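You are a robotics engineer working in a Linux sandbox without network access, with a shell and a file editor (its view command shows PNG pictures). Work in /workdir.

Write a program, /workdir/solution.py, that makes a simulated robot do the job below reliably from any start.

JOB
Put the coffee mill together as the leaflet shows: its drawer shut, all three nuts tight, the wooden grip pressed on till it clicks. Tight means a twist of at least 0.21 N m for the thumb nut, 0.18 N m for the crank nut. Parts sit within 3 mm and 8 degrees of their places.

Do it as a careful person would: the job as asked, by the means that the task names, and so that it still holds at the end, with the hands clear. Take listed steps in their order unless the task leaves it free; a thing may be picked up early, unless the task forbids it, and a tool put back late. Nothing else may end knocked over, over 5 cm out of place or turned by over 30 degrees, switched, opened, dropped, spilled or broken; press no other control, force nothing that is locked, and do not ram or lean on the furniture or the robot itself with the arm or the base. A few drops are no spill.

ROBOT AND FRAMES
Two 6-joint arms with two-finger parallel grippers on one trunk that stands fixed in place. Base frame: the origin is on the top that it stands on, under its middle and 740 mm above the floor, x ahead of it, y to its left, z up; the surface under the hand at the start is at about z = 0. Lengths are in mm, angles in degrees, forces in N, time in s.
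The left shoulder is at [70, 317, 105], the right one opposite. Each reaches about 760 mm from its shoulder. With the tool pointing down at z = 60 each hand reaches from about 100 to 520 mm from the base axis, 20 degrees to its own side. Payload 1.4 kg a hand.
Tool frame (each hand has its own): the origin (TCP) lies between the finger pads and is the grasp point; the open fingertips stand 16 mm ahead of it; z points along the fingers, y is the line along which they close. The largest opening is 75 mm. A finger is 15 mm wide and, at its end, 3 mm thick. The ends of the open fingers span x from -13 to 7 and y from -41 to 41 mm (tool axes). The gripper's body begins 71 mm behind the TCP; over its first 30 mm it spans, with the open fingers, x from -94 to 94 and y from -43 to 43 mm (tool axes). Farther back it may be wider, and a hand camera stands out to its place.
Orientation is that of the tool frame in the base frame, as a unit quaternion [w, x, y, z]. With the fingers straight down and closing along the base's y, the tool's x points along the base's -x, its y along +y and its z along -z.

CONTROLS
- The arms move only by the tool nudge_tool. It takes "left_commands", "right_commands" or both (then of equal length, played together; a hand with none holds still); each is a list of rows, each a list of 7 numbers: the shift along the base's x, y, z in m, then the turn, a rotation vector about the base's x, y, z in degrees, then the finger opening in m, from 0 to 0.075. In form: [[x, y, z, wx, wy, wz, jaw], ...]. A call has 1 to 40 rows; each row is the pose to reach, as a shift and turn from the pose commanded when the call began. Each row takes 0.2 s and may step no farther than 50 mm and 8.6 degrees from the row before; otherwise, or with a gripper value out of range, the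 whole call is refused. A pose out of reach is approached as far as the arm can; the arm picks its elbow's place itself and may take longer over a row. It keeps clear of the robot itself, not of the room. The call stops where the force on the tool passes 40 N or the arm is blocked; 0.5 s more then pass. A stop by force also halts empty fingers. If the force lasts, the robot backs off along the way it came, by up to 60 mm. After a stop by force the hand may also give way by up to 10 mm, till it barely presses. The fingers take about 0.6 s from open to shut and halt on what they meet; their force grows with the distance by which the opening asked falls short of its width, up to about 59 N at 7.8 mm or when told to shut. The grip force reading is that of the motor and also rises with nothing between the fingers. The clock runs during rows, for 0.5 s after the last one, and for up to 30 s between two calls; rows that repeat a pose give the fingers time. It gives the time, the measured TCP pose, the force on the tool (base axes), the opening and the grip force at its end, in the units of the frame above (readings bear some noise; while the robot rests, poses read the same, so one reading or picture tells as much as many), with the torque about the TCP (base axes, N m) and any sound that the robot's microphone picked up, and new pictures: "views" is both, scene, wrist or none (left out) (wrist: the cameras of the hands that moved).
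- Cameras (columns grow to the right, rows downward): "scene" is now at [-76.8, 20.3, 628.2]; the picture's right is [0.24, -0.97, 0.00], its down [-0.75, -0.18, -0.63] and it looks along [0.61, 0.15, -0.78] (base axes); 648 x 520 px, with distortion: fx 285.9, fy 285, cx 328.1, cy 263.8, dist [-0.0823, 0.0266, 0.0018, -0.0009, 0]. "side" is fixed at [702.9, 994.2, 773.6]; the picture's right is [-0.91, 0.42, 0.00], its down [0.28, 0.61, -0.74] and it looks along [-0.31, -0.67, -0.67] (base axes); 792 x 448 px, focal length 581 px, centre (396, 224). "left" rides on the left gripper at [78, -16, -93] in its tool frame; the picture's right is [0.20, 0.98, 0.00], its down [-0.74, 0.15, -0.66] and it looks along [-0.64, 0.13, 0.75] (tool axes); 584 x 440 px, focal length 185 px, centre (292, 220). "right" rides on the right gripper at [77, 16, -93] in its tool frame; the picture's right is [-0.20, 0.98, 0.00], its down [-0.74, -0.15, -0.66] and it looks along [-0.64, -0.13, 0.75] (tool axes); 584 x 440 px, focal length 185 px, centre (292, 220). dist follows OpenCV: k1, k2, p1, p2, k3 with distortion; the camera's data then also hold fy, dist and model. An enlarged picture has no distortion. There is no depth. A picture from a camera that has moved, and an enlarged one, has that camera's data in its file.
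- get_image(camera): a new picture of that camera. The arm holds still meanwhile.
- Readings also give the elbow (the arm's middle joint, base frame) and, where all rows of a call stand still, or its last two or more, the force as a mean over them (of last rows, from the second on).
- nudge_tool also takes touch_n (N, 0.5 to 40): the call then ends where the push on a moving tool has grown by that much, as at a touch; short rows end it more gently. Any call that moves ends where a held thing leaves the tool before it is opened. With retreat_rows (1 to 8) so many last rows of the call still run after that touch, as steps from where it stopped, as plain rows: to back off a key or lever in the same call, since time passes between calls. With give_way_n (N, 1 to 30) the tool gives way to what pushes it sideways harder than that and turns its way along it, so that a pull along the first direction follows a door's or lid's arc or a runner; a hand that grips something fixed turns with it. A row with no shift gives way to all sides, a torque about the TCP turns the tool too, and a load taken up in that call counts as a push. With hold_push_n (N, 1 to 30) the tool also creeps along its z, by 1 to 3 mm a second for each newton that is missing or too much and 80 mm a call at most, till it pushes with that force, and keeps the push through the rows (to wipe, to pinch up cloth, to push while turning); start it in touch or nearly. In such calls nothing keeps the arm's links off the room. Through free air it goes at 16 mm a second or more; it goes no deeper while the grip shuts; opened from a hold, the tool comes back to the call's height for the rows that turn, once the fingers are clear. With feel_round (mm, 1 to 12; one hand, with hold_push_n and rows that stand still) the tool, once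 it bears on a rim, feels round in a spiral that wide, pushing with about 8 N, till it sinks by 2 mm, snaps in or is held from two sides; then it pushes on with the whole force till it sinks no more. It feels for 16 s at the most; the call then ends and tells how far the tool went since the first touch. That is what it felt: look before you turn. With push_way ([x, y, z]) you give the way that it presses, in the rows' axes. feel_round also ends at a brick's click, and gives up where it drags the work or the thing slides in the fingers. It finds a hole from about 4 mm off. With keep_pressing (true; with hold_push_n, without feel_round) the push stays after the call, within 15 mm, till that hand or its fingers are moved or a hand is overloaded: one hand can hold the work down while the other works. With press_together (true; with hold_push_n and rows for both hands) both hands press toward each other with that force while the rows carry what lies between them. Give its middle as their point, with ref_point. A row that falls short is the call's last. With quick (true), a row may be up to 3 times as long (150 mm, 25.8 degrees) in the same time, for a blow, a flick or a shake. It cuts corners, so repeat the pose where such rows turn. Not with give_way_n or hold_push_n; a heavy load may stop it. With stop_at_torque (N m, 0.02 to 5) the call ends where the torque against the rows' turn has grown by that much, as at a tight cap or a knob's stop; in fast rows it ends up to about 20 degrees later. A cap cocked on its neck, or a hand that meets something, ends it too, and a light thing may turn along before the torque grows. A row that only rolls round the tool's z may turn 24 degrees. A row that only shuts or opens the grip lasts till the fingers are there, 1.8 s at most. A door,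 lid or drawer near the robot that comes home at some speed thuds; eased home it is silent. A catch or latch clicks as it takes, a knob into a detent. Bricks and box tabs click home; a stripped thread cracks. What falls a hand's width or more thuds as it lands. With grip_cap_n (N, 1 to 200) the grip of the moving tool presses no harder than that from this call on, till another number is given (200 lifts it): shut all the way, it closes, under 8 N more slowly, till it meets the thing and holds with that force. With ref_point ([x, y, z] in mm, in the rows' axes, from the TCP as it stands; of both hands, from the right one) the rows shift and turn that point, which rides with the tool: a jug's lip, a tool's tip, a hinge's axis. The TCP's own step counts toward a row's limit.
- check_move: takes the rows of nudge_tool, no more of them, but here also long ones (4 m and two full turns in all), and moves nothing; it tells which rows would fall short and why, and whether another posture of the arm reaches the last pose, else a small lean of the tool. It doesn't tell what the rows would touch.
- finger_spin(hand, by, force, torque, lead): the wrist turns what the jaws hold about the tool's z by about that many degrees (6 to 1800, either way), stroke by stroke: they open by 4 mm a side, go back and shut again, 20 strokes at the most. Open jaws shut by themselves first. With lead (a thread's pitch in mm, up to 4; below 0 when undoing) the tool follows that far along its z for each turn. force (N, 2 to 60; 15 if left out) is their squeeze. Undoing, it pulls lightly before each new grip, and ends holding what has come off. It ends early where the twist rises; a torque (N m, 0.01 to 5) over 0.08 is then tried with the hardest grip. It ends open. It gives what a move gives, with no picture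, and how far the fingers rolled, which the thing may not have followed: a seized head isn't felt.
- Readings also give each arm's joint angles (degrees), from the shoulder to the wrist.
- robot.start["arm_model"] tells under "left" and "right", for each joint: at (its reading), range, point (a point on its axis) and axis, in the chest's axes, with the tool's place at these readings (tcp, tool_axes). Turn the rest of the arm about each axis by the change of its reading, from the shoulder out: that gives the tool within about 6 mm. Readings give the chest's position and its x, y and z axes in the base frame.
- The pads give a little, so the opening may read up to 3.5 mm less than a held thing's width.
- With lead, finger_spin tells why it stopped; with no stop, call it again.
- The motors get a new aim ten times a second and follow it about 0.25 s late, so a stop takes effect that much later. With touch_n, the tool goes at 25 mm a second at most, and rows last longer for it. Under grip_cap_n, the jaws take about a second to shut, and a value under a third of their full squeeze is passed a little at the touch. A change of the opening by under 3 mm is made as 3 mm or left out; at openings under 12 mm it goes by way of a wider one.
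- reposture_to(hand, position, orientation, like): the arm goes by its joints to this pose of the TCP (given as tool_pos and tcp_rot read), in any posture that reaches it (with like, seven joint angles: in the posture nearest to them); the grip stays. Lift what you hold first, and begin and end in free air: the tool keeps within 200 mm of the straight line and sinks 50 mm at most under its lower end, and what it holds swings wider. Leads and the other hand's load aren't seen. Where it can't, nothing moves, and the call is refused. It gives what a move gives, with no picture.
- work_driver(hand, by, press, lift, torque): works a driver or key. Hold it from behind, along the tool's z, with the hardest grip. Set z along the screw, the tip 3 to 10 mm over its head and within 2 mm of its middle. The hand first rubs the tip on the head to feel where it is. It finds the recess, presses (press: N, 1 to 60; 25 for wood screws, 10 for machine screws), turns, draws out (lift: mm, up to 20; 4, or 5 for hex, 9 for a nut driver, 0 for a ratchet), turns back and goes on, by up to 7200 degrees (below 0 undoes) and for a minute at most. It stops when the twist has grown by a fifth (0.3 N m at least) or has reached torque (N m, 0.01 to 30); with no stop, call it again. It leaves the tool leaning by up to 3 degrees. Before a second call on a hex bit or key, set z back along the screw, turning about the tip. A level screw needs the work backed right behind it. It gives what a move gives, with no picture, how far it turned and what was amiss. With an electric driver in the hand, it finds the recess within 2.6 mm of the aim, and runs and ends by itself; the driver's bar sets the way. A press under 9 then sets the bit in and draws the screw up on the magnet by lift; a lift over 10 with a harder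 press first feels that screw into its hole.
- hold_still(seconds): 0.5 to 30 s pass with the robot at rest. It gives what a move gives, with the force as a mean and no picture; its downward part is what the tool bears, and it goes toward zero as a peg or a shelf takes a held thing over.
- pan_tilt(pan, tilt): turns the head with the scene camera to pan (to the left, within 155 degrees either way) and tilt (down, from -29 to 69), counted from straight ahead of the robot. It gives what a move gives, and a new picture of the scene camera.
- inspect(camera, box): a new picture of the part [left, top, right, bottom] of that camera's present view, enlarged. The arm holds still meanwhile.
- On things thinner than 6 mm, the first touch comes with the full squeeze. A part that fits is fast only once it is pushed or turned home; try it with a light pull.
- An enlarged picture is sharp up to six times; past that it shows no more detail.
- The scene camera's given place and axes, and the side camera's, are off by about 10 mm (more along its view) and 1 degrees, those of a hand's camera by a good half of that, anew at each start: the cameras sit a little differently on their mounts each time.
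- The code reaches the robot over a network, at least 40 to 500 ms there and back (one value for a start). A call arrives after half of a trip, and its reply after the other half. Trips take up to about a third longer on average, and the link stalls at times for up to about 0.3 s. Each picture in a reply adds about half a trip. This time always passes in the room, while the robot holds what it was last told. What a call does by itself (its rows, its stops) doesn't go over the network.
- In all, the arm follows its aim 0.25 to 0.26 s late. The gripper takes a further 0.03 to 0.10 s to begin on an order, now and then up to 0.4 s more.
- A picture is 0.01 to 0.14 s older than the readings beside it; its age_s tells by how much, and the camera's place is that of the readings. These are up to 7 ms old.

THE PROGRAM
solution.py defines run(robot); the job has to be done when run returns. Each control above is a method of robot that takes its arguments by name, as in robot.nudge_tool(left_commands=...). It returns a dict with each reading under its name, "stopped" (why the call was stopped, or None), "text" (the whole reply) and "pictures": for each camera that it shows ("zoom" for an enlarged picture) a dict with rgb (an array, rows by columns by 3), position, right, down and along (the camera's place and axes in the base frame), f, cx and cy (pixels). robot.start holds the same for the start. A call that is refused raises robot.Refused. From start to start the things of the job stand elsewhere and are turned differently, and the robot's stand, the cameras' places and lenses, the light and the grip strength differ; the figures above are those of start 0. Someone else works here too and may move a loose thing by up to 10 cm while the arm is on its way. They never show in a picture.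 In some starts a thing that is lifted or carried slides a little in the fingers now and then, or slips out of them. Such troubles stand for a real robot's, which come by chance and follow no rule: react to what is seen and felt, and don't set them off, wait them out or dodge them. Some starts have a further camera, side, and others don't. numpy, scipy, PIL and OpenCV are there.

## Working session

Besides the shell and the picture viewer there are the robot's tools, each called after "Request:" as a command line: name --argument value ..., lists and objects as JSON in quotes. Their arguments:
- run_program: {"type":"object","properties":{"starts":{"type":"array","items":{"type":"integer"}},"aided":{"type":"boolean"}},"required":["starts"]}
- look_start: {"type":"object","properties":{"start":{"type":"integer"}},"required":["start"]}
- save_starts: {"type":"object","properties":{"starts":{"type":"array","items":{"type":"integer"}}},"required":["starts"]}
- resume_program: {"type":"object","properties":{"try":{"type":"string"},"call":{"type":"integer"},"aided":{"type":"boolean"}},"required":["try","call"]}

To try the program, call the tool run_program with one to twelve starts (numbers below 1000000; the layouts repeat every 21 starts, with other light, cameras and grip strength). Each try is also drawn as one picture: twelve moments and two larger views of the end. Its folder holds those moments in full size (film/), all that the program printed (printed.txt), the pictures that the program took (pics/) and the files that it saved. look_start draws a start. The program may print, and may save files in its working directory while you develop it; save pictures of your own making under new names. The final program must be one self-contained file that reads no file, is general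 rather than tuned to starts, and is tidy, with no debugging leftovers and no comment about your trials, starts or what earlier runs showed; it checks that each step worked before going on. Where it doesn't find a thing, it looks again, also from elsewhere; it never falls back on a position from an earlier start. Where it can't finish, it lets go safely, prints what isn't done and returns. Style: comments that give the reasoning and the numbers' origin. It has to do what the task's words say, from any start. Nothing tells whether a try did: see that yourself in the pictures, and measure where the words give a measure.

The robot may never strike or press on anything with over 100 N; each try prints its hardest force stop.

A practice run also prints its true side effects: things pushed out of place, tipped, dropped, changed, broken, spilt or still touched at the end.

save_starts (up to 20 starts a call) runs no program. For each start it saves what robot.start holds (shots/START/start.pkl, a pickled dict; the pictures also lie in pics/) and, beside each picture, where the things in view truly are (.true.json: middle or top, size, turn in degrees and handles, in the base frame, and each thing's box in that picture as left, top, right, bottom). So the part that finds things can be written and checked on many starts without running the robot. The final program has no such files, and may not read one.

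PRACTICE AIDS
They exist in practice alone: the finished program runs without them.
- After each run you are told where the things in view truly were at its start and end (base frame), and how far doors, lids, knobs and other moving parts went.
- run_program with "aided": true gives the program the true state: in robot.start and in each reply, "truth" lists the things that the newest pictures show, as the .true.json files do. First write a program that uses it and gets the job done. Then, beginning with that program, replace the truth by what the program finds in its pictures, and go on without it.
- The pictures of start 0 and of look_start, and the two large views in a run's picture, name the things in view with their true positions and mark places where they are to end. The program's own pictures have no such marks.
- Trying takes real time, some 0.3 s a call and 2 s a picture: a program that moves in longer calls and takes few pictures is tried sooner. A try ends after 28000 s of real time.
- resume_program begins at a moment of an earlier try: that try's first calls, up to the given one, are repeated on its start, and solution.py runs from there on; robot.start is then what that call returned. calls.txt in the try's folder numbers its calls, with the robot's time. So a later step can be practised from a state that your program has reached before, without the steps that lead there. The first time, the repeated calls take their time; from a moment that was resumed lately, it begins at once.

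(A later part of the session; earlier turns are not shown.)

View /workdir/tmp/a.png

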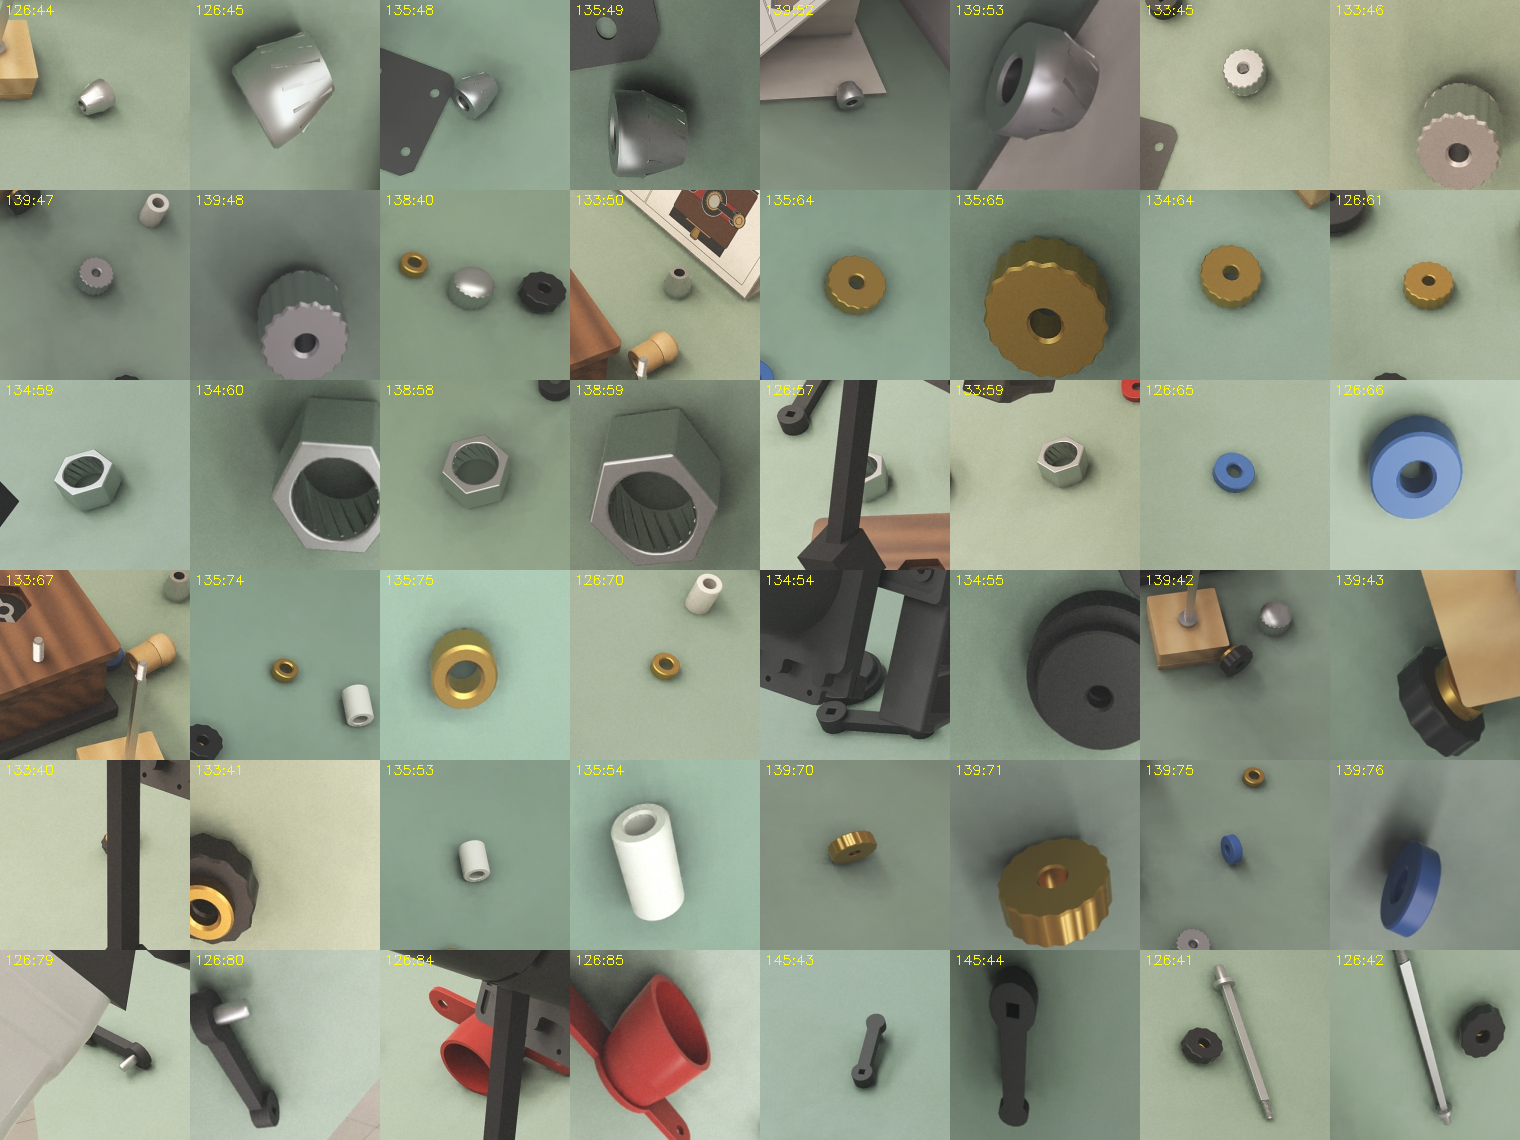

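```bash
cd /workdir && sed -n '5,$p' src/b_mesh.py; sed -n '/^def patches/,/^def edge_points/p' src/d_vision.py; sed -n '/^def balls_of/,/^def /p' src/*.py | head -20; sed -n '/^def hand_balls/,/^def /p' src/f_room.py; sed -n '/^class Room/,/    def path/p' src/f_room.py; head -22 src/a_geom.py
```

```text
# --------------------------------------------------------------------------------------

class Mesh:
    """Triangles, each with the name of its paint, and the edges between them."""

    def __init__(self, points, faces, paints, edges=None):
        self.points, self.faces, self.paints = np.asarray(points, float), np.asarray(faces), np.asarray(paints)
        a, b, c = self.points[self.faces].transpose(1, 0, 2)
        normals = np.cross(b - a, c - a)
        self.areas = np.linalg.norm(normals, axis=1) / 2
        self.normals = normals / (2 * self.areas[:, None] + 1e-12)
        self.edges = self._find_edges() if edges is None else edges      # two ends, two faces
        left, right = self.edges[:, 2], self.edges[:, 3]
        # A bend of over 28 degrees, or a change of paint, shows as a line from any side.
        self.creased = (((self.normals[left] * self.normals[right]).sum(1) < 0.88)
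                        | (self.paints[left] != self.paints[right]))

    def _find_edges(self):
        owner = {}
        for k, (a, b, c) in enumerate(self.faces.tolist()):
            owner.update({(a, b): k, (b, c): k, (c, a): k})
        return np.array([(a, b, k, owner[b, a]) for (a, b), k in owner.items() if a < b and (b, a) in owner])

    def __add__(self, other):
        n, m = len(self.points), len(self.faces)
        return Mesh(np.vstack([self.points, other.points]), np.vstack([self.faces, other.faces + n]),
                    np.concatenate([self.paints, other.paints]), np.vstack([self.edges, other.edges + (n, n, m, m)]))

    def at(self, T):
        return Mesh(apply(T, self.points), self.faces, self.paints, self.edges)


def join(meshes):
    return sum(meshes[1:], meshes[0])


def loft(loops, paint, hollow=False):
    """Skin over anticlockwise loops of equally many points, from the bottom up. A hollow body's
    loops go up outside and down inside; any other gets a cap at each end."""
    loops = np.asarray(loops, float)
    count, n = loops.shape[:2]
    paints = [paint] * (count + 1) if isinstance(paint, str) else list(paint)
    i, j = np.arange(n), (np.arange(n) + 1) % n
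    points, faces, colours = list(loops.reshape(-1, 3)), [], []
    for k in range(count if hollow else count - 1):
        low, high = k * n, (k + 1) % count * n
        faces += [np.c_[low + i, low + j, high + j], np.c_[low + i, high + j, high + i]]
        colours += [paints[k]] * (2 * n)
    if not hollow:
        points += [loops[0].mean(0), loops[-1].mean(0)]
        top = (count - 1) * n
        faces += [np.c_[j, i, np.full(n, count * n)], np.c_[top + i, top + j, np.full(n, count * n + 1)]]
        colours += [paints[0]] * n + [paints[count - 2]] * n
    return Mesh(points, np.vstack(faces), colours)


def level(outline, z):
    return np.c_[outline, np.full(len(outline), float(z))]


def circle(radius, n=36):
    a = np.arange(n) * 2 * np.pi / n
    # The corners stand out by as much as the sides fall short, so the mean radius is true.
    return np.c_[np.cos(a), np.sin(a)] * radius * (1 + (np.pi / n) ** 2 / 3)


def polygon(flats, sides, n=36, first=0.0):
    """A regular polygon, given across its flats, drawn with n points; a corner lies at `first`."""
    a = np.radians(first) + np.arange(n) * 2 * np.pi / n
    off = (a - np.radians(first)) % (2 * np.pi / sides) - np.pi / sides
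    return np.c_[np.cos(a), np.sin(a)] * (flats / 2 / np.cos(off))[:, None]


def rounded(width, depth, radius, per_corner=5):
    corners = ((1, 1), (-1, 1), (-1, -1), (1, -1))
    return np.array([vec(sx * (width / 2 - radius), sy * (depth / 2 - radius)) + radius * along(90 * k + a)[:2]
                     for k, (sx, sy) in enumerate(corners) for a in np.linspace(0, 90, per_corner)])


def lathe(profile, paint, hollow=True, n=36):
    """A turned part from (radius, height) pairs."""
    return loft([level(circle(r, n), z) for r, z in profile], paint, hollow)


def prism(outline, low, high, paint):
    return loft([level(outline, low), level(outline, high)], paint)


def cuboid(x0, x1, y0, y1, z0, z1, paint):
    return prism(np.array([(x0, y0), (x1, y0), (x1, y1), (x0, y1)], float), z0, z1, paint)
def patches(view, mesh, T, others=(), count=200):
    """Points spread evenly over the mesh as it shows: the points, their paints, and whether each is in sight."""
    corners = mesh.points[mesh.faces]
    toward = apply(inv(T), view.camera[:3, 3]) - corners[:, 0]
    shown = np.cumsum(np.maximum((toward * mesh.normals).sum(1), 0) * mesh.areas)
    face = np.searchsorted(shown, (np.arange(count) + 0.5) / count * shown[-1])
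    points = np.einsum("nk,nkj->nj", np.random.default_rng(0).dirichlet((1, 1, 1), count), corners[face])
    own = ~hidden(view.local(apply(T, points)), solids_in(view, mesh, T, ())[:1])
    local = view.local(apply(T, points[own]))
    seen = (local[:, 2] > 12) & view.inside(view.pixels(local)) & ~hidden(local, solids_in(view, mesh, T, others)[1:])
    return points[own], mesh.paints[face[own]], seen


def edge_points(mesh, edge, share):
def balls_of(kind):
    """Balls that fill a part's blocks, for when it is carried."""
    balls = []
    for x, y, a, b, rounding, low, high in kind.blocks:
        half = vec(a + rounding, b + rounding, (high - low) / 2)
        radius = min(half.min(), 12)
        grid = [np.linspace(-h + radius, h - radius, math.ceil((h - radius) / max(radius, 6)) + 1) for h in half]
        for u, v, w in itertools.product(*grid):
            out = math.hypot(u, v) / max(rounding - radius, 1e-6) if a == b == 0 else 0
            balls.append((x + u / max(out, 1), y + v / max(out, 1), (low + high) / 2 + w, radius))
    return np.array(balls)


class Room:
    """What one arm has to keep clear of, and paths through it."""

    def __init__(self, side, camera, blocks, other_arm, limits=()):
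        self.side, self.camera, self.other_arm = side, camera, other_arm
        own, other = (placed_blocks(FOOT, flat(*ARM_FOOT[name][:2])) for name in (side, SIDES[side == "left"]))
        self.column, self.solids = own[:1], np.vstack([placed_blocks(POLE, np.eye(4)), own[1:], other, *blocks])
def hand_balls(gap, camera):
    one = FINGER_BALLS + (0, gap / 2, 0, 0)
    stalk = [(*(vec(-16, 0, -110) * (1 - share) + camera * share), 8) for share in np.linspace(0.1, 0.85, 7)]
    return np.vstack([one, one * (1, -1, 1, 1), BODY_BALLS, stalk, [(*(camera + (5, 0, -6)), 19)]])


def link_balls(side, q):
class Room:
    """What one arm has to keep clear of, and paths through it."""

    def __init__(self, side, camera, blocks, other_arm, limits=()):
        self.side, self.camera, self.other_arm = side, camera, other_arm
        own, other = (placed_blocks(FOOT, flat(*ARM_FOOT[name][:2])) for name in (side, SIDES[side == "left"]))
        self.column, self.solids = own[:1], np.vstack([placed_blocks(POLE, np.eye(4)), own[1:], other, *blocks])
        self.robot = np.vstack([self.solids[:len(POLE)], own, other, placed_blocks([post(75, 0, 400)], flat(*other[0, :2]))])
        self.limits = np.vstack([np.empty((0, 9)), *limits])        # the wall and the like, which the upper arm can't reach
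        self._hands = {}

    def balls(self, q, gap, load=None):
        """The arm at these true joint angles; `load` is balls in the tool frame."""
        if gap not in self._hands:
            self._hands[gap] = hand_balls(gap, self.camera)
        hand = self._hands[gap] if load is None else np.vstack([self._hands[gap], load])
        links, T = link_balls(self.side, q)
        return np.vstack([links, np.c_[apply(T, hand[:, :3]), hand[:, 3]]])

    def gaps(self, q, balls):
        """The clearance of each ball."""
        links, hand = balls[:FINGERS.start], balls[FINGERS.start:]
        gaps = balls[:, 2] - balls[:, 3]
        # With the wrist over its own column, the controller no longer knows which way to swing.
        own = min(gaps_to(self.column, hand).min() - 3, least_gap(hand[-40:], links[:4]),
                  ((links[[9, 11], :2] - ARM_FOOT[self.side][:2]) @ along(q[0])[:2]).min() - 50)
        # The controller itself keeps the arm off the robot, so a third of the margin does there.
        gaps[0] = min(gaps[0], 3 * own, gaps_to(self.limits, balls[4:]).min(initial=999))
        if self.other_arm is not None:
            # It wants up to 45 mm between the arms, and the usual margin of 18 then leaves 55.
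            gaps[0] = min(gaps[0], 0.4 * (least_gap(balls[::2], self.other_arm) - 10))
        near = blocks_near(self.solids, balls)
        return np.minimum(gaps, gaps_to(self.solids[near], balls).min(1)) if near.any() else gaps

    def crowding(self, balls):
        """By how much the arm comes within 55 mm of the robot, where the controller may refuse to go."""
        return max(55 - gaps_to(self.robot, balls[5::2]).min(), 0)

    def at_joints(self, q, gap, load=None):
        return float(self.gaps(q, self.balls(q, gap, load)).min())

    def at(self, T, gap, load=None):
        """The clearance at a tool pose; -99 if it is out of reach."""
        q = solve_arm(self.side, T)
        return -99.0 if q is None or (q < JOINT_LOW).any() or (q > JOINT_HIGH).any() else self.at_joints(q, gap, load)

    def free_share(self, a, b, gap, load, margin):
        """How much of the straight run between two sets of joint angles keeps the margin."""
        # The most that any point of the arm moves, in mm for each degree of each joint.
        travel = float(np.abs(b - a) @ vec(11, 11, 8, 5, 3.5, 2.2))
        done = good = 0.0
        while done < travel:
            clear = self.at_joints(a + (b - a) * done / travel, gap, load)
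            if clear < margin:
                return good / travel
            good = done
            done += max(6.0, min(clear, 60) - margin / 2)
        return 1.0

    def path(self, a, b, gap, load=None, margin=18):
import itertools
import math
import re
import time

import cv2
import numpy as np
from scipy import ndimage, optimize
from scipy.spatial.distance import cdist
from scipy.spatial.transform import Rotation

# --------------------------------------------------------------------------------------
# Poses. A pose is a 4 x 4 matrix; lengths are in mm and angles in degrees throughout.
# --------------------------------------------------------------------------------------

X, Y, Z = np.eye(3)


def vec(*values):
    return np.array(values, float)
```

```bash
cd /workdir && wc -l src/*.py && cat mk && cat src/c_parts.py
```

```text
   188 src/a_geom.py
    94 src/b_mesh.py
   139 src/c_parts.py
   299 src/d_vision.py
   176 src/d_wcolour.py
   133 src/e_bearings.py
   202 src/f_room.py
   184 src/g_rig.py
   247 src/h_bench.py
   357 src/i_survey.py
   148 src/j_grasps.py
   338 src/k_plan.py
   277 src/l_hands.py
   510 src/m_mill.py
    59 src/x_basic.py
   129 src/x_dev.py
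  3480 total
#!/bin/bash
cd /workdir; cat src/[a-w]_*.py src/x_dev.py "$@" > solution.py; python3 -m py_compile solution.py


# --------------------------------------------------------------------------------------
# The mill's parts. Sizes were measured by fitting these meshes to enlarged pictures.
# A part's frame lies at the bottom of its bore, z up. For keeping clear of it, a part is a
# few upright blocks: (x, y, half length, half width, rounding, bottom, top).
# --------------------------------------------------------------------------------------

CASE_TOP, HEX_FLOOR, STUD_OUT, STUD_TOP = 89.0, 81.0, 60.0, 109.0
SPINDLE_FOOT, SPINDLE_LENGTH, SQUARE_TOP = 65.0, 141.0, 128.0
SPINDLE_IN_BLOCK, CRANK_THROW = 10.0, 70.0


def post(radius, low, high, x=0.0, y=0.0):
    return x, y, 0, 0, radius, low, high


def slab(x0, x1, y0, y1, low, high, rounding=0.0):
    return (x0 + x1) / 2, (y0 + y1) / 2, (x1 - x0) / 2 - rounding, (y1 - y0) / 2 - rounding, rounding, low, high


def ring(radius, height, paint):
    """Its edges are chamfered, so they show 0.65 mm inside its true height."""
    return lathe([(radius, 0.65), (radius, height - 0.65), (4.8, height - 0.65), (4.8, 0.65)], paint)


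def stadium(x0, x1, radius):
    return np.array([vec(x, 0) + radius * along(a + turn)[:2] for x, turn in ((x1, 0), (x0, 180))
                     for a in np.linspace(-90, 90, 13)])


def case_mesh():
    plate = rounded(156, 120, 6)
    recess = polygon(37.1, 6, 6)[[0, 1, 1, 1, 1, 2, 2, 2, 2, 3, 3, 4, 4, 4, 4, 5, 5, 5, 5, 0]] + plate * 1e-5
    stud = lathe([(3.9, CASE_TOP), (3.9, STUD_TOP - 1), (2.9, STUD_TOP)], "steel", False, 24)
    return join([cuboid(-75.5, 75.5, -79.7, 63.7, 0, 14, "plinth"),
                 cuboid(-65.8, -30.3, -54.9, 54.9, 14, 54, "walnut"), cuboid(30.3, 65.8, -54.9, 54.9, 14, 54, "walnut"),
                 cuboid(-30.3, 30.3, 45, 54.9, 14, 54, "walnut"),
                 cuboid(-65.8, 65.8, -54.9, 54.9, 54, 79, "walnut"), cuboid(-25, 25, -55.4, -54.9, 64.8, 75.3, "label"),
                 loft([level(plate, 81.2), level(plate, CASE_TOP), level(recess, CASE_TOP), level(recess, 79)], "walnut", True),
                 lathe([(7.9, 81), (7.9, 81.2), (4.25, 81.2), (4.25, 81)], "steel"),
                 stud.at(flat(STUD_OUT, 0)), stud.at(flat(-STUD_OUT, 0))])


def drawer_mesh():
    outer = np.array([(-27.5, 0), (27.5, 0), (27.5, 96), (-27.5, 96)])
    inner = np.array([(-24.1, 3.8), (24.1, 3.8), (24.1, 92.6), (-24.1, 92.6)])
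    knob = lathe([(7.45, 0), (9.55, 19.5), (6, 22.5)], "brass", False, 24)
    return join([loft([level(outer, 0), level(outer, 35.4), level(inner, 35.4), level(inner, 4.9)], "beech"),
                 cuboid(-35, 35, -7.5, 0, 0, 43.6, "beech"), knob.at(pose((0, -7.5, 23.8), rx(90)))])


def hopper_mesh():
    cup = lathe([(28.9, 0), (28.9, 5.2), (25.1, 5.2), (28.1, 22), (29, 58.3), (25.5, 58.3), (23.5, 20), (20, 0)], "red")
    lug = prism(stadium(20, STUD_OUT, 14.9), 0, 5.2, "red") + lathe([(4.9, 5.2), (4.9, 5.21)], "red", False).at(flat(STUD_OUT, 0))
    return join([cup, lug, lug.at(flat(0, 0, 180))])


def crank_mesh():
    hub = circle(11.9, 32)
    hole = polygon(7.2, 4, 32, 45)[np.arange(32) - 4]
    pin = lathe([(10.9, 0), (10.9, 10), (4, 10), (4, 28)], ["iron", "iron", "steel"], False)
    return join([loft([level(hub, 0), level(hub, 13.6), level(hole, 13.6), level(hole, 0)], "iron", True),
                 cuboid(9.6, CRANK_THROW - 8.4, -7, 7, 0, 10, "iron"), pin.at(flat(CRANK_THROW, 0))])


def spindle_mesh():
    return join([lathe([(4, 0), (4, 14), (8, 14), (8, 18)], "steel", False, 24),
                 prism(polygon(6, 4, 4, 45), 18, SQUARE_TOP, "steel"),
                 lathe([(3, SQUARE_TOP), (3, SPINDLE_LENGTH - 0.8), (2.2, SPINDLE_LENGTH)], "steel", False, 24)])


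def leaflet_mesh():
    """An A3 board that leans back on a prop."""
    return cuboid(-210, 210, 0, 2, 0, 300, "paper").at(pose(R=rx(-30)))


class Kind:
    """A sort of part. `period` is the turn after which it looks the same, 0 if it is round. A knurled
    part is pictured with a `margin` around it, so that its ridges stay within a pixel of its round mesh."""

    def __init__(self, name, mesh, blocks=None, period=0, margin=0):
        self.name, self.mesh, self.period, self.margin = name, mesh, period, margin
        low, high = mesh.points.min(0), mesh.points.max(0)
        self.middle, self.height = (low + high) / 2, high[2]
        self.radius = float(np.linalg.norm(mesh.points[:, :2] - self.middle[:2], axis=1).max())
        self.blocks = np.array(blocks or [post(self.radius, 0, self.height)], float)
        # Its main paint, and the area that this shows from above and a little aside.
        facing = np.maximum(mesh.normals @ unit((0.3, -0.3, 1)), 0) * mesh.areas * (mesh.paints != "mirror")
        self.paint_area, self.paint = max((facing[mesh.paints == paint].sum(), str(paint)) for paint in set(mesh.paints))
        self.stances = [np.eye(4)]


CASE = Kind("mill case", case_mesh(), [slab(-76, 76, -80, 64, 0, 14), slab(-66, 66, -55, 55, 14, 81),
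                                       slab(-78, 78, -60, 60, 81, CASE_TOP, 6),
                                       post(4, CASE_TOP, STUD_TOP, STUD_OUT), post(4, CASE_TOP, STUD_TOP, -STUD_OUT)], 360)
LEAFLET = Kind("leaflet", leaflet_mesh(), [slab(-215, 215, 14 * k - 3, 200, 0, 27 * (k + 1)) for k in range(10)], 360)
BLOCK = Kind("spindle's block", prism(rounded(60.2, 60.2, 2, 3), 0, 25.5, "beech"), [slab(-30, 30, -30, 30, 0, 26)], 90)
DRAWER = Kind("drawer", drawer_mesh(), [slab(-27.5, -24, 0, 96, 0, 36), slab(24, 27.5, 0, 96, 0, 36), slab(-27.5, 27.5, 92, 96, 0, 36),
                                        slab(-27.5, 27.5, 0, 96, 0, 5), slab(-35, 35, -7.6, 0, 0, 44), slab(-9.4, 9.4, -30, -7, 14, 33.3)], 360)
BURR = Kind("outer burr", loft([level(polygon(35.4, 6), 0), level(polygon(35.4, 6), 21), level(circle(13.9), 21),
                                level(circle(14.1), 0)], ["mirror", "steel", "mirror", "steel"], True), period=60)
SPINDLE = Kind("spindle", spindle_mesh(), [post(8, 14, 18), post(4, 0, SQUARE_TOP), post(3, SQUARE_TOP, SPINDLE_LENGTH)], 90)
WASHER = Kind("thrust washer", ring(9.5, 8, "bronze"))
CONE = Kind("cone burr", lathe([(11.9, 0), (11.8, 9), (8, 22), (4.65, 22), (4.65, 0)], ["mirror", "mirror", "steel", "mirror", "steel"]))
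SLEEVE = Kind("sleeve", ring(9, 27, "white"))
HOPPER = Kind("hopper", hopper_mesh(), [post(29, 0, 58.5), slab(-75, 75, -15, 15, 0, 5.2, 15)], 180)
THUMB_NUT = Kind("thumb nut", lathe([(8, 0), (8, 4.8), (14.4, 4.8), (14.4, 13.8), (4.4, 13.8), (4.4, 0)], ["brass"] + ["black"] * 5), margin=50)
COVER = Kind("hopper cover", lathe([(23.7, 0), (23.7, 7), (29, 7), (29, 16), (4.8, 16), (4.8, 0)], "black"))
GRIND_RING = Kind("grind ring", ring(18.5, 12, "brass"))
LOCK_RING = Kind("lock ring", ring(13, 8, "blue"))
CRANK = Kind("crank arm", crank_mesh(), [post(12, 0, 14), slab(0, CRANK_THROW, -7, 7, 0, 10),
                                         post(11, 0, 10, CRANK_THROW), post(4, 10, 28, CRANK_THROW)], 360)
CRANK_NUT = Kind("crank nut", lathe([(13.7, 0.5), (13.7, 13), (13, 14.3), (10.2, 17.3), (7, 19.1), (2, 20)], ["mirror"] + ["steel"] * 4, False), margin=60)
GRIP = Kind("wooden grip", lathe([(4, 10), (4.5, 0), (12, 0), (12, 20.1), (13.9, 26), (12.9, 33), (6.8, 38)], ["black"] + ["beech"] * 2 + ["oak"] * 3, False))
CRANK_HUB = lathe([(11.9, 0), (11.9, 13.6)], "iron", False)
SPINDLE_END = lathe([(3, SPINDLE_FOOT + SQUARE_TOP), (3, SPINDLE_FOOT + SPINDLE_LENGTH - 0.8), (2.2, SPINDLE_FOOT + SPINDLE_LENGTH)], "steel", False, 24)
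GRIP.stances = [pose((0, 0, 12), ry(85.5))]

# --------------------------------------------------------------------------------------
# The hand, in the tool frame. A finger is a plate that widens and thickens toward its root.
# Its sections were fitted to the hand camera's pictures: z; the front edge's x at the inner and
# outer face; the back edge's x; how far the inner face stands back; the thickness.
# --------------------------------------------------------------------------------------

FINGER = np.array([(-60, 11.8, 7.2, -88, 3.5, 26), (-50, 11.8, 7.2, -63.8, 2.95, 21.7), (-28, 11.9, 7.4, -44, 1.75, 12.5),
                   (-11.9, 8, 5.7, -29.7, 0.75, 7.55), (2.4, 10.5, 5.7, -17.3, 0.1, 5), (15.3, 5.4, 5.4, -5.5, 0.1, 2.85)])
FINGER_TIP = vec(0, 0, 15.3)
TIP_CORNERS = np.array([(x, y, FINGER_TIP[2]) for x in (-5.5, 5.4) for y in (-2.9, 2.9)])       # of the shut fingers


def finger_mesh(gap):
    """Both fingers at an opening. They are matt black, so only their outline shows."""
    loops = np.array([[(inner, back_off, z), (outer, thick, z), (back, back_off + 3.1 - 0.1 * z, z), (back, back_off, z)]
                      for z, inner, outer, back, back_off, thick in FINGER])
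    one = loft(loops + (0, gap / 2, 0), "black")
    both = one + Mesh(one.points * (1, -1, 1), one.faces[:, ::-1], one.paints)
    both.creased[:] = False
    return both
```

```bash
cd /workdir && cat src/i_survey.py
```

```text
# --------------------------------------------------------------------------------------
# Finding the things.
# --------------------------------------------------------------------------------------

WANTED = (LEAFLET, CASE, BLOCK, DRAWER, HOPPER, CRANK, COVER, BURR, GRIND_RING, GRIP, THUMB_NUT, THUMB_NUT,
          CRANK_NUT, LOCK_RING, CONE, SLEEVE, WASHER)


def parked(side, azimuth):
    """Drawn back and up, over everything but the leaflet."""
    return pose(ARM_FOOT[side] * (1, 1, 0) + 190 * along(azimuth) + 270 * Z, tool_rot(azimuth, 45))


class Survey(Bench):
    def __init__(self, robot):
        super().__init__(robot)
        self.table = None           # the table's outline, as far as it has been seen
        self.refuted = []           # faint finds that a closer look didn't bear out

    def missing(self):
        kinds = list(WANTED)
        for thing in self.things:
            if thing.kind in kinds and not thing.unsure:
                kinds.remove(thing.kind)
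        return kinds

    def surroundings(self):
        """The wall behind the leaflet, and a ceiling over whatever hasn't been found yet."""
        blocks = []
        missing = [kind for kind in self.missing() if kind is not LEAFLET]
        if missing:
            tallest = max(SPINDLE_IN_BLOCK + SPINDLE_LENGTH if kind is BLOCK else kind.height for kind in missing)
            blocks.append(placed_blocks([slab(-2000, 2000, -2000, 2000, 0, tallest)], np.eye(4)))
        if LEAFLET not in self.missing():
            T = self.the(LEAFLET).T
            edge = max(((self.table - T[:2, 3]) @ T[:2, 1]).max(), LEAFLET.blocks[0, 1] * 2)
            walls = [T @ pose((0, edge, 0))]
            # The leaflet may stand 7 degrees askew, so the table's far edge is heeded too. That is traced to within 20 mm.
            for corner, side in zip(self.table, np.roll(self.table, -1, 0) - self.table):
                if norm(side) > 100 and abs(wrap(heading(side) + 180 - yaw_of(T))) < 25:
                    walls.append(flat(*corner, heading(side) + 180) @ pose((0, -20, 0)))
            blocks += [placed_blocks([slab(-2000, 2000, 0, 500, 0, 2000)], wall) for wall in walls]
        return blocks

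    def on_table(self, points):
        """How far inside the table's outline these points lie."""
        sides = np.roll(self.table, -1, 0) - self.table
        inward = np.c_[-sides[:, 1], sides[:, 0]] / np.linalg.norm(sides, axis=1, keepdims=True)
        return ((np.atleast_2d(points)[:, None, :2] - self.table) * inward).sum(2).min(1)

    def trace_table(self, colours):
        rim = colours.view.on_level(colours.table_hull, 0)[:, :2]
        rim = np.vstack([rim] + ([] if self.table is None else [self.table]))
        self.table = cv2.convexHull(np.clip(rim, -2000, 2000).astype(np.float32))[:, 0].astype(float)

    def park(self, *arms, avoid=None):
        """Out of the scene camera's way, and clear of the balls to avoid: straight ahead, or as near to that as may be."""
        for arm in arms or self.arms.values():
            room, outward = self.room(arm), np.sign(ARM_FOOT[arm.side][1])
            places = [parked(arm.side, outward * azimuth) for azimuth in (5, 18, 32, -10, 48, 65, 85, 105)]

            def clearance(T):
                if avoid is None:
                    return min(room.at(T, 75), 35)
                return min(room.at(T, 75), 35, least_gap(self.arm_balls(arm.side, solve_arm(arm.side, T), 75), avoid) - 25)

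            # While the other arm has a thing in hand, this one stays where it is if it may.
            here = [T for T in places if apart(T, arm.T)[0] < 15 and arm.other.held]
            T = max(here + places, key=clearance)
            if apart(T, arm.T)[0] > 15:
                self.travel(arm, T)

    @staticmethod
    def lay(thing, view, fit):
        """Take a thing's place from a fit. A camera's aim is good to 0.15 degrees on the head and
        0.6 on a hand, which tells the more the flatter it looks across the table."""
        thing.lying = on_the_table(view, thing.kind, fit.T, thing.lying)
        sight = thing.middle - view.camera[:3, 3]
        thing.doubt = 2 + math.radians(0.15 if view.name == "scene" else 0.6) * (sight @ sight) / abs(sight[2])

    def identify(self, colours, blob, kinds, toppled=False):
        """Which of these kinds shows on this blob, by its colours and then by its edges. Gives the thing or None."""
        view, guesses = colours.view, []
        for kind in set(kinds):
            if colours.area(kind.paint, blob) > 0.2 * kind.paint_area:
                for stance in kind.stances[:None if toppled else 1]:
                    guesses += [(score, kind, T) for score, T in colours.guess(kind, stance, blob)[:3] if score > 0.25]
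        guesses.sort(key=lambda guess: -guess[0])
        best, found = 1.15, None
        for score, kind, T in guesses[:6]:
            if score < guesses[0][0] - 0.25:
                continue
            thing = Thing(kind, T, self)
            slide = 1.5 + kind.radius / 15
            prior = self.bearings.doubt(view, thing.placed, thing.middle) * 0.25 + spread((slide, slide, 0.3), (0.2, 0.2, 6))
            fit = locate(view, kind.mesh, T, prior, thing.middle, self.others_than(near=thing.middle),
                         (0, -6, 6) if kind.radius > 40 and T[2, 2] > 0.9 else (0,), 3)
            score, shown = colours.agreement(kind.mesh, fit.T)
            self.note(kind, fit, score, shown)
            if fit.cover > 0.35 and score[0] > 0.4 and shown[0] > 0.35 and fit.cover + score[0] > best:
                self.lay(thing, view, fit)
                best, found = fit.cover + score[0], thing
                # The corner of a half hidden thing can pass for a small one with a merit of up to 1.3.
                thing.faint = best < 1.38 or shown[0] < 0.8
                refuted = any(other.kind is kind and norm(other.middle - thing.middle) < 15 for other in self.refuted)
                if thing.faint and refuted or shown[0] < (0.45 if best > 1.45 else 0.65):
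                    found = None
        return found

    def find_leaflet(self, colours):
        """It is too like the wall to be told by its colour, so its foot is looked for."""
        view, best, found = colours.view, 1.2, None
        bare = colours.like("table")
        for T in colours.straight_feet(420):
            fit = locate(view, LEAFLET.mesh, T, spread((12, 5, 8), (0.6, 0.6, 2), T), tries=3)
            # The fit may catch on the printed frame, so it only tells the place along the foot's line.
            T = shifted(T, T[:3, 0] * (T[:3, 0] @ (on_the_table(view, LEAFLET, fit.T, T) - T)[:3, 3]))
            # A strip of table lies before its foot; behind the board none shows.
            front, face = (view.project(apply(T, [(x, y, z) for x in range(-200, 201, 10) for y, z in rows]))
                           for rows in ([(-20, 0)], [(10, 17), (35, 60), (70, 120), (130, 225)]))
            free = view.sample(front, 1 - colours.covered) * view.inside(front)
            score = (view.sample(front, bare) * free).sum() / (free.sum() + 3) - 3 * view.sample(face, bare).mean()
            self.note(LEAFLET, fit, [score], [free.mean()])
            if fit.cover > 0.45 and fit.cover + score > best:
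                best, found = fit.cover + score, Thing(LEAFLET, T, self)
        if found:
            self.things.append(found)
            self.cover(colours, found)

    def note(self, *a):
        pass

    def adopt(self, thing):
        self.things.append(thing)
        if thing.kind is CASE:
            self.bearings.forget_case(thing.lying, 20, 3)
        if thing.kind is BLOCK and not any(other.kind is SPINDLE for other in self.things):
            self.things.append(Thing(SPINDLE, shifted(thing.T, SPINDLE_IN_BLOCK * Z), self))

    def search(self, name, kinds=WANTED, toppled=False, keen=False):
        """Look for the missing ones of these kinds with a camera. Gives the wide picture's colours."""
        wide = self.colours(self.look(name))
        if name == "scene":
            self.trace_table(wide)
        if LEAFLET in kinds and LEAFLET in self.missing():
            self.find_leaflet(wide)
        tried = []
        while True:
            wanted = [kind for kind in self.missing() if kind in kinds and kind is not LEAFLET]
            blobs = [(blob, wide.view.on_level(blob.mean(0), 0)) for blob in wide.blobs(keen)] if wanted else []
            blobs = [(blob, p) for blob, p in blobs if all(norm(p - before) > 12 for before in tried)
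                     and min(norm(p - foot) for foot in ARM_FOOT.values()) < 900 and norm(p - wide.view.camera[:3, 3]) < wide.view.f * 4.5
                     and (any(wide.area(kind.paint, blob) > 0.1 * kind.paint_area for kind in wanted)
                          or keen and len(blob) < 200 and all(norm((p - thing.middle)[:2]) > thing.kind.radius + 20 for thing in self.things))]
            if not blobs or len(tried) > 40:
                return wide
            blob, p = blobs[0]
            tried.append(p)
            close = self.colours(self.look(name, wide.view.on_level(blob, 10), 25))
            for blob in close.blobs():
                # What touches the picture's edge gets a picture of its own.
                mine = close.view.inside(blob, 12).all() or norm(close.view.on_level(blob.mean(0), 0) - p) < 40
                while mine and len(blob) > 30:
                    thing = self.identify(close, blob, [kind for kind in wanted if kind in self.missing()], toppled)
                    if not thing:
                        break
                    self.adopt(thing)
                    self.cover(wide, thing)
                    self.cover(close, thing)
                    blob = blob[close.covered[blob[:, 1], blob[:, 0]] == 0]

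    def viewpoints(self, arm, target, distances):
        """Tool poses from which the hand camera sees a point above its fingers, nearest first."""
        room, eye = self.room(arm), self.bearings.mount(arm.side)[:3, 3]
        bearing = heading(target - ARM_FOOT[arm.side])
        for distance in distances:
            found = []
            for swing, down, skew in itertools.product((0, -35, 35, -70, 70), (30, 42, 54, 66, 78), (0, -25, 25)):
                R = tool_rot(bearing + swing + skew, 80 - down)
                T = pose(target - distance * rz(bearing + swing) @ ry(down)[:, 0] - R @ eye, R)
                if slack(arm.side, T) > 5 and room.at(T, 75) > 22:
                    ray = np.linspace(apply(T, eye), target, 40)[:-3]
                    if gaps_to(room.solids, np.c_[ray, np.zeros(len(ray))]).min() > 5:
                        found.append(T)
            if found:
                yield found

    def calibrate(self, arm, count=5):
        """Sight the case from postures as unlike each other as may be."""
        target = apply(self.the(CASE).T, (0, 0, 92))
        rings = self.viewpoints(arm, target, (210, 270, 340, 420, 510, 610, 720))
        poses = [T for ring_ in itertools.islice(rings, 2) for T in ring_]
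        joints = np.array([solve_arm(arm.side, T) for T in poses]).reshape(-1, 6) * (1, 1, 1, 1, 1, 0.6)
        order, unlike = [], -np.abs(joints - np.median(joints, 0)).sum(1) if poses else []
        while len(order) < min(len(poses), count + 4):
            distances = np.linalg.norm(joints - joints[np.argmax(unlike)], axis=1)
            order, unlike = order + [int(np.argmax(unlike))], np.minimum(unlike, distances) if order else distances
        before, done, misses = (self.bearings.x.copy(), self.bearings.P.copy()), set(), 0
        # The first fit starts from farthest off. Caught on the wrong edges, it covers up to half
        # of the outline and spoils all later ones; so it has to be good, and to be borne out.
        for k, least in [(k, least) for least in (0.62, 0.53) for k in order]:
            if k in done or len(done) == count:
                continue
            try:
                self.travel(arm, poses[k])
            except Trouble:
                continue
            if self.sight_case(arm.side, 0.45 if done else least):
                done.add(k)
            elif done:
                misses += 1
            if misses > 2 * len(done) - 1 > 0:
                self.bearings.x, self.bearings.P, done, misses = before[0].copy(), before[1].copy(), set(), 0
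        if len(done) < 2:
            raise Trouble(f"the {arm.side} hand's camera can't make out the case")

    def go_and_see(self, target, distances):
        """Bring a hand camera to where it sees a point, steeply and from near by. Gives that arm, or None."""
        options = [(norm(T[:3, 3] - target) + 200 * abs(T[2, 2] + 0.9), arm, T) for arm in self.arms.values()
                   if not arm.held for T in next(self.viewpoints(arm, target, distances), [])]
        for _, arm, T in sorted(options, key=lambda option: option[0])[:3]:
            try:
                self.travel(arm, T)
                return arm
            except Trouble:
                continue
        return None

    def find_all(self, toppled=False):
        """Search till nothing is missing: with the scene camera, then with the hands behind whatever hid the table from it."""
        ticks = np.arange(-900, 900, 25.0)
        cells = np.array([(x, y, 8) for x in ticks for y in ticks])
        reach = np.min([np.linalg.norm(cells - foot, axis=1) for foot in ARM_FOOT.values()], 0)
        cells = cells[(reach < 800) & (reach > 65) & (self.on_table(cells) > 10)]
        cells = cells[gaps_to(self.room(self.arms["left"]).solids, np.c_[cells, np.full(len(cells), 8)]).min(1) > 0]
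        # The parts were laid out around the case, so the cells near it are the likeliest.
        unseen = np.exp(-np.linalg.norm(cells - self.the(CASE).middle, axis=1) / 250)

        def sweep(name, keen=False):
            wide = self.search(name, toppled=toppled, keen=keen)
            at = wide.view.project(cells)
            near = wide.view.inside(at) & (wide.view.local(cells)[:, 2] > 20) & (np.linalg.norm(wide.view.local(cells), axis=1) < wide.view.f * 4)
            # A blob that wasn't recognised stays worth another look.
            unseen[near] *= 1 - 0.9 * wide.view.sample(at[near], wide.like("table") * (1 - wide.covered))

        sweep("scene")
        for _ in range(30):
            glimpsed = next((thing for thing in self.things if (thing.faint or thing.doubt > 9) and (thing.loose or thing.kind is BLOCK)), None)
            if glimpsed:
                arm = self.confirm(glimpsed)
            elif self.missing():
                nearness = np.exp(-(np.linalg.norm(cells[:, None] - cells, axis=2) / 50) ** 2).astype(np.float32)
                k = int(np.argmax(unseen * (nearness @ unseen)))
                unseen *= 1 - 0.6 * nearness[k]
                arm = self.go_and_see(cells[k], (260, 340, 430, 530))
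            else:
                return
            # An arm hides other things from the scene camera when it is out than when it is parked.
            for name in (arm.side, "scene") if arm else ():
                if self.missing():
                    sweep(name, keen=not glimpsed)
            if arm and self.missing():
                self.park(arm)
                sweep("scene")
        if self.missing():
            raise Trouble("not found: " + ", ".join(kind.name for kind in self.missing()))

    def confirm(self, thing):
        """Take a closer look at what was seen faintly or from afar. Gives the arm that looked, or None."""
        arm = self.go_and_see(thing.middle, (220, 280, 340))
        seen = arm and self.sight_loose(thing, arm.side)
        if seen:
            self.lay(thing, *seen)
            if thing.kind is BLOCK and self.the(SPINDLE).in_block:
                self.the(SPINDLE).lying = shifted(thing.T, SPINDLE_IN_BLOCK * Z)
        elif arm and thing.faint:
            self.refuted.append(thing)
            self.forget(thing)
        thing.faint, thing.doubt = False, min(thing.doubt, 9)
        return arm

    def forget(self, thing):
        """The spindle is found by its block, so the two are forgotten together."""
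        pair = (BLOCK, SPINDLE) if thing.kind in (BLOCK, SPINDLE) and self.the(SPINDLE).in_block else ()
        self.things = [other for other in self.things if other is not thing and other.kind not in pair]

    def find_case(self, name):
        """Sight the case, which may have been nudged or even moved."""
        for shift, turn, least in ((0.3, 0.2, 0.45), (4, 3, 0.5), (35, 10, 0.55)):
            before = self.bearings.P.copy()
            self.bearings.loosen_case(shift, turn)
            if self.sight_case(name, least):
                return True
            self.bearings.P = before
        return False

    def check_things(self):
        """Someone else works here too: see that no bare table shows where a thing was, and find what has gone."""
        view = self.look("scene")
        bare = Colours(view, self.table_tints["scene"]).like("table")
        for thing in [thing for thing in self.things if thing.loose or thing.kind in (CASE, BLOCK)]:
            points, paints, shown = patches(view, thing.kind.mesh, thing.T, self.others_than(thing, near=thing.middle), 80)
            at = view.project(apply(thing.T, points[shown & (paints != "mirror")]))
            at = at[view.sample(at, view.blind) == 0]
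            if len(at) < 12 or view.sample(at, bare).mean() < (0.1 if thing.kind is CASE else 0.25 if thing.kind.radius > 25 else 0.5):
                continue
            if thing.kind is CASE:
                self.find_case("scene")
                continue
            seen = thing.loose and self.sight_loose(thing, "scene")
            if seen:
                self.lay(thing, *seen)
            else:
                self.forget(thing)
        if self.missing():
            self.search("scene", toppled=True)
        if self.missing() or any(thing.faint for thing in self.things if thing.loose):
            self.park()
            self.find_all(toppled=True)

    def look_round(self, kind, *others):
        """Find one big thing, if need be with the head turned; others are taken along."""
        pan, tilt = self.robot.start["head pan, tilt"]
        self.search("scene", (kind, *others))
        for aside, up in ((20, 8), (-20, 8), (45, 0), (-45, 0), (0, 20)):
            if kind in self.missing():
                self.turn_head(pan + aside, tilt - up)
                self.search("scene", (kind,))
                self.turn_head(pan, tilt)
        if kind in self.missing():
            raise Trouble(f"the {kind.name} isn't in sight")

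    def survey(self):
        for arm in self.arms.values():
            if not self.things and arm.T[2, 3] < 240:
                arm.line(shifted(arm.T, 20 * Z))
                arm.follow([arm.true_q, solve_arm(arm.side, parked(arm.side, arm.q[0]))], rest=1)
            for jaw in (45, 75):
                arm.grip(jaw)
                self.sight_fingers(arm)
        self.look_round(LEAFLET, CASE)
        self.park()
        self.look_round(CASE, BLOCK)
        self.sight_case("scene")
        for arm in sorted(self.arms.values(), key=lambda arm: norm(ARM_FOOT[arm.side] - self.the(CASE).middle)):
            self.calibrate(arm)
            self.park(arm)
        # The scene camera's place is better known now, so what it saw is looked at anew.
        self.sight_case("scene")
        leaflet = self.the(LEAFLET)
        self.things, self.table, self.refuted = [self.the(CASE)], None, []
        self.search("scene", (LEAFLET,))
        if LEAFLET in self.missing():
            self.things.append(leaflet)
        self.find_all()
```

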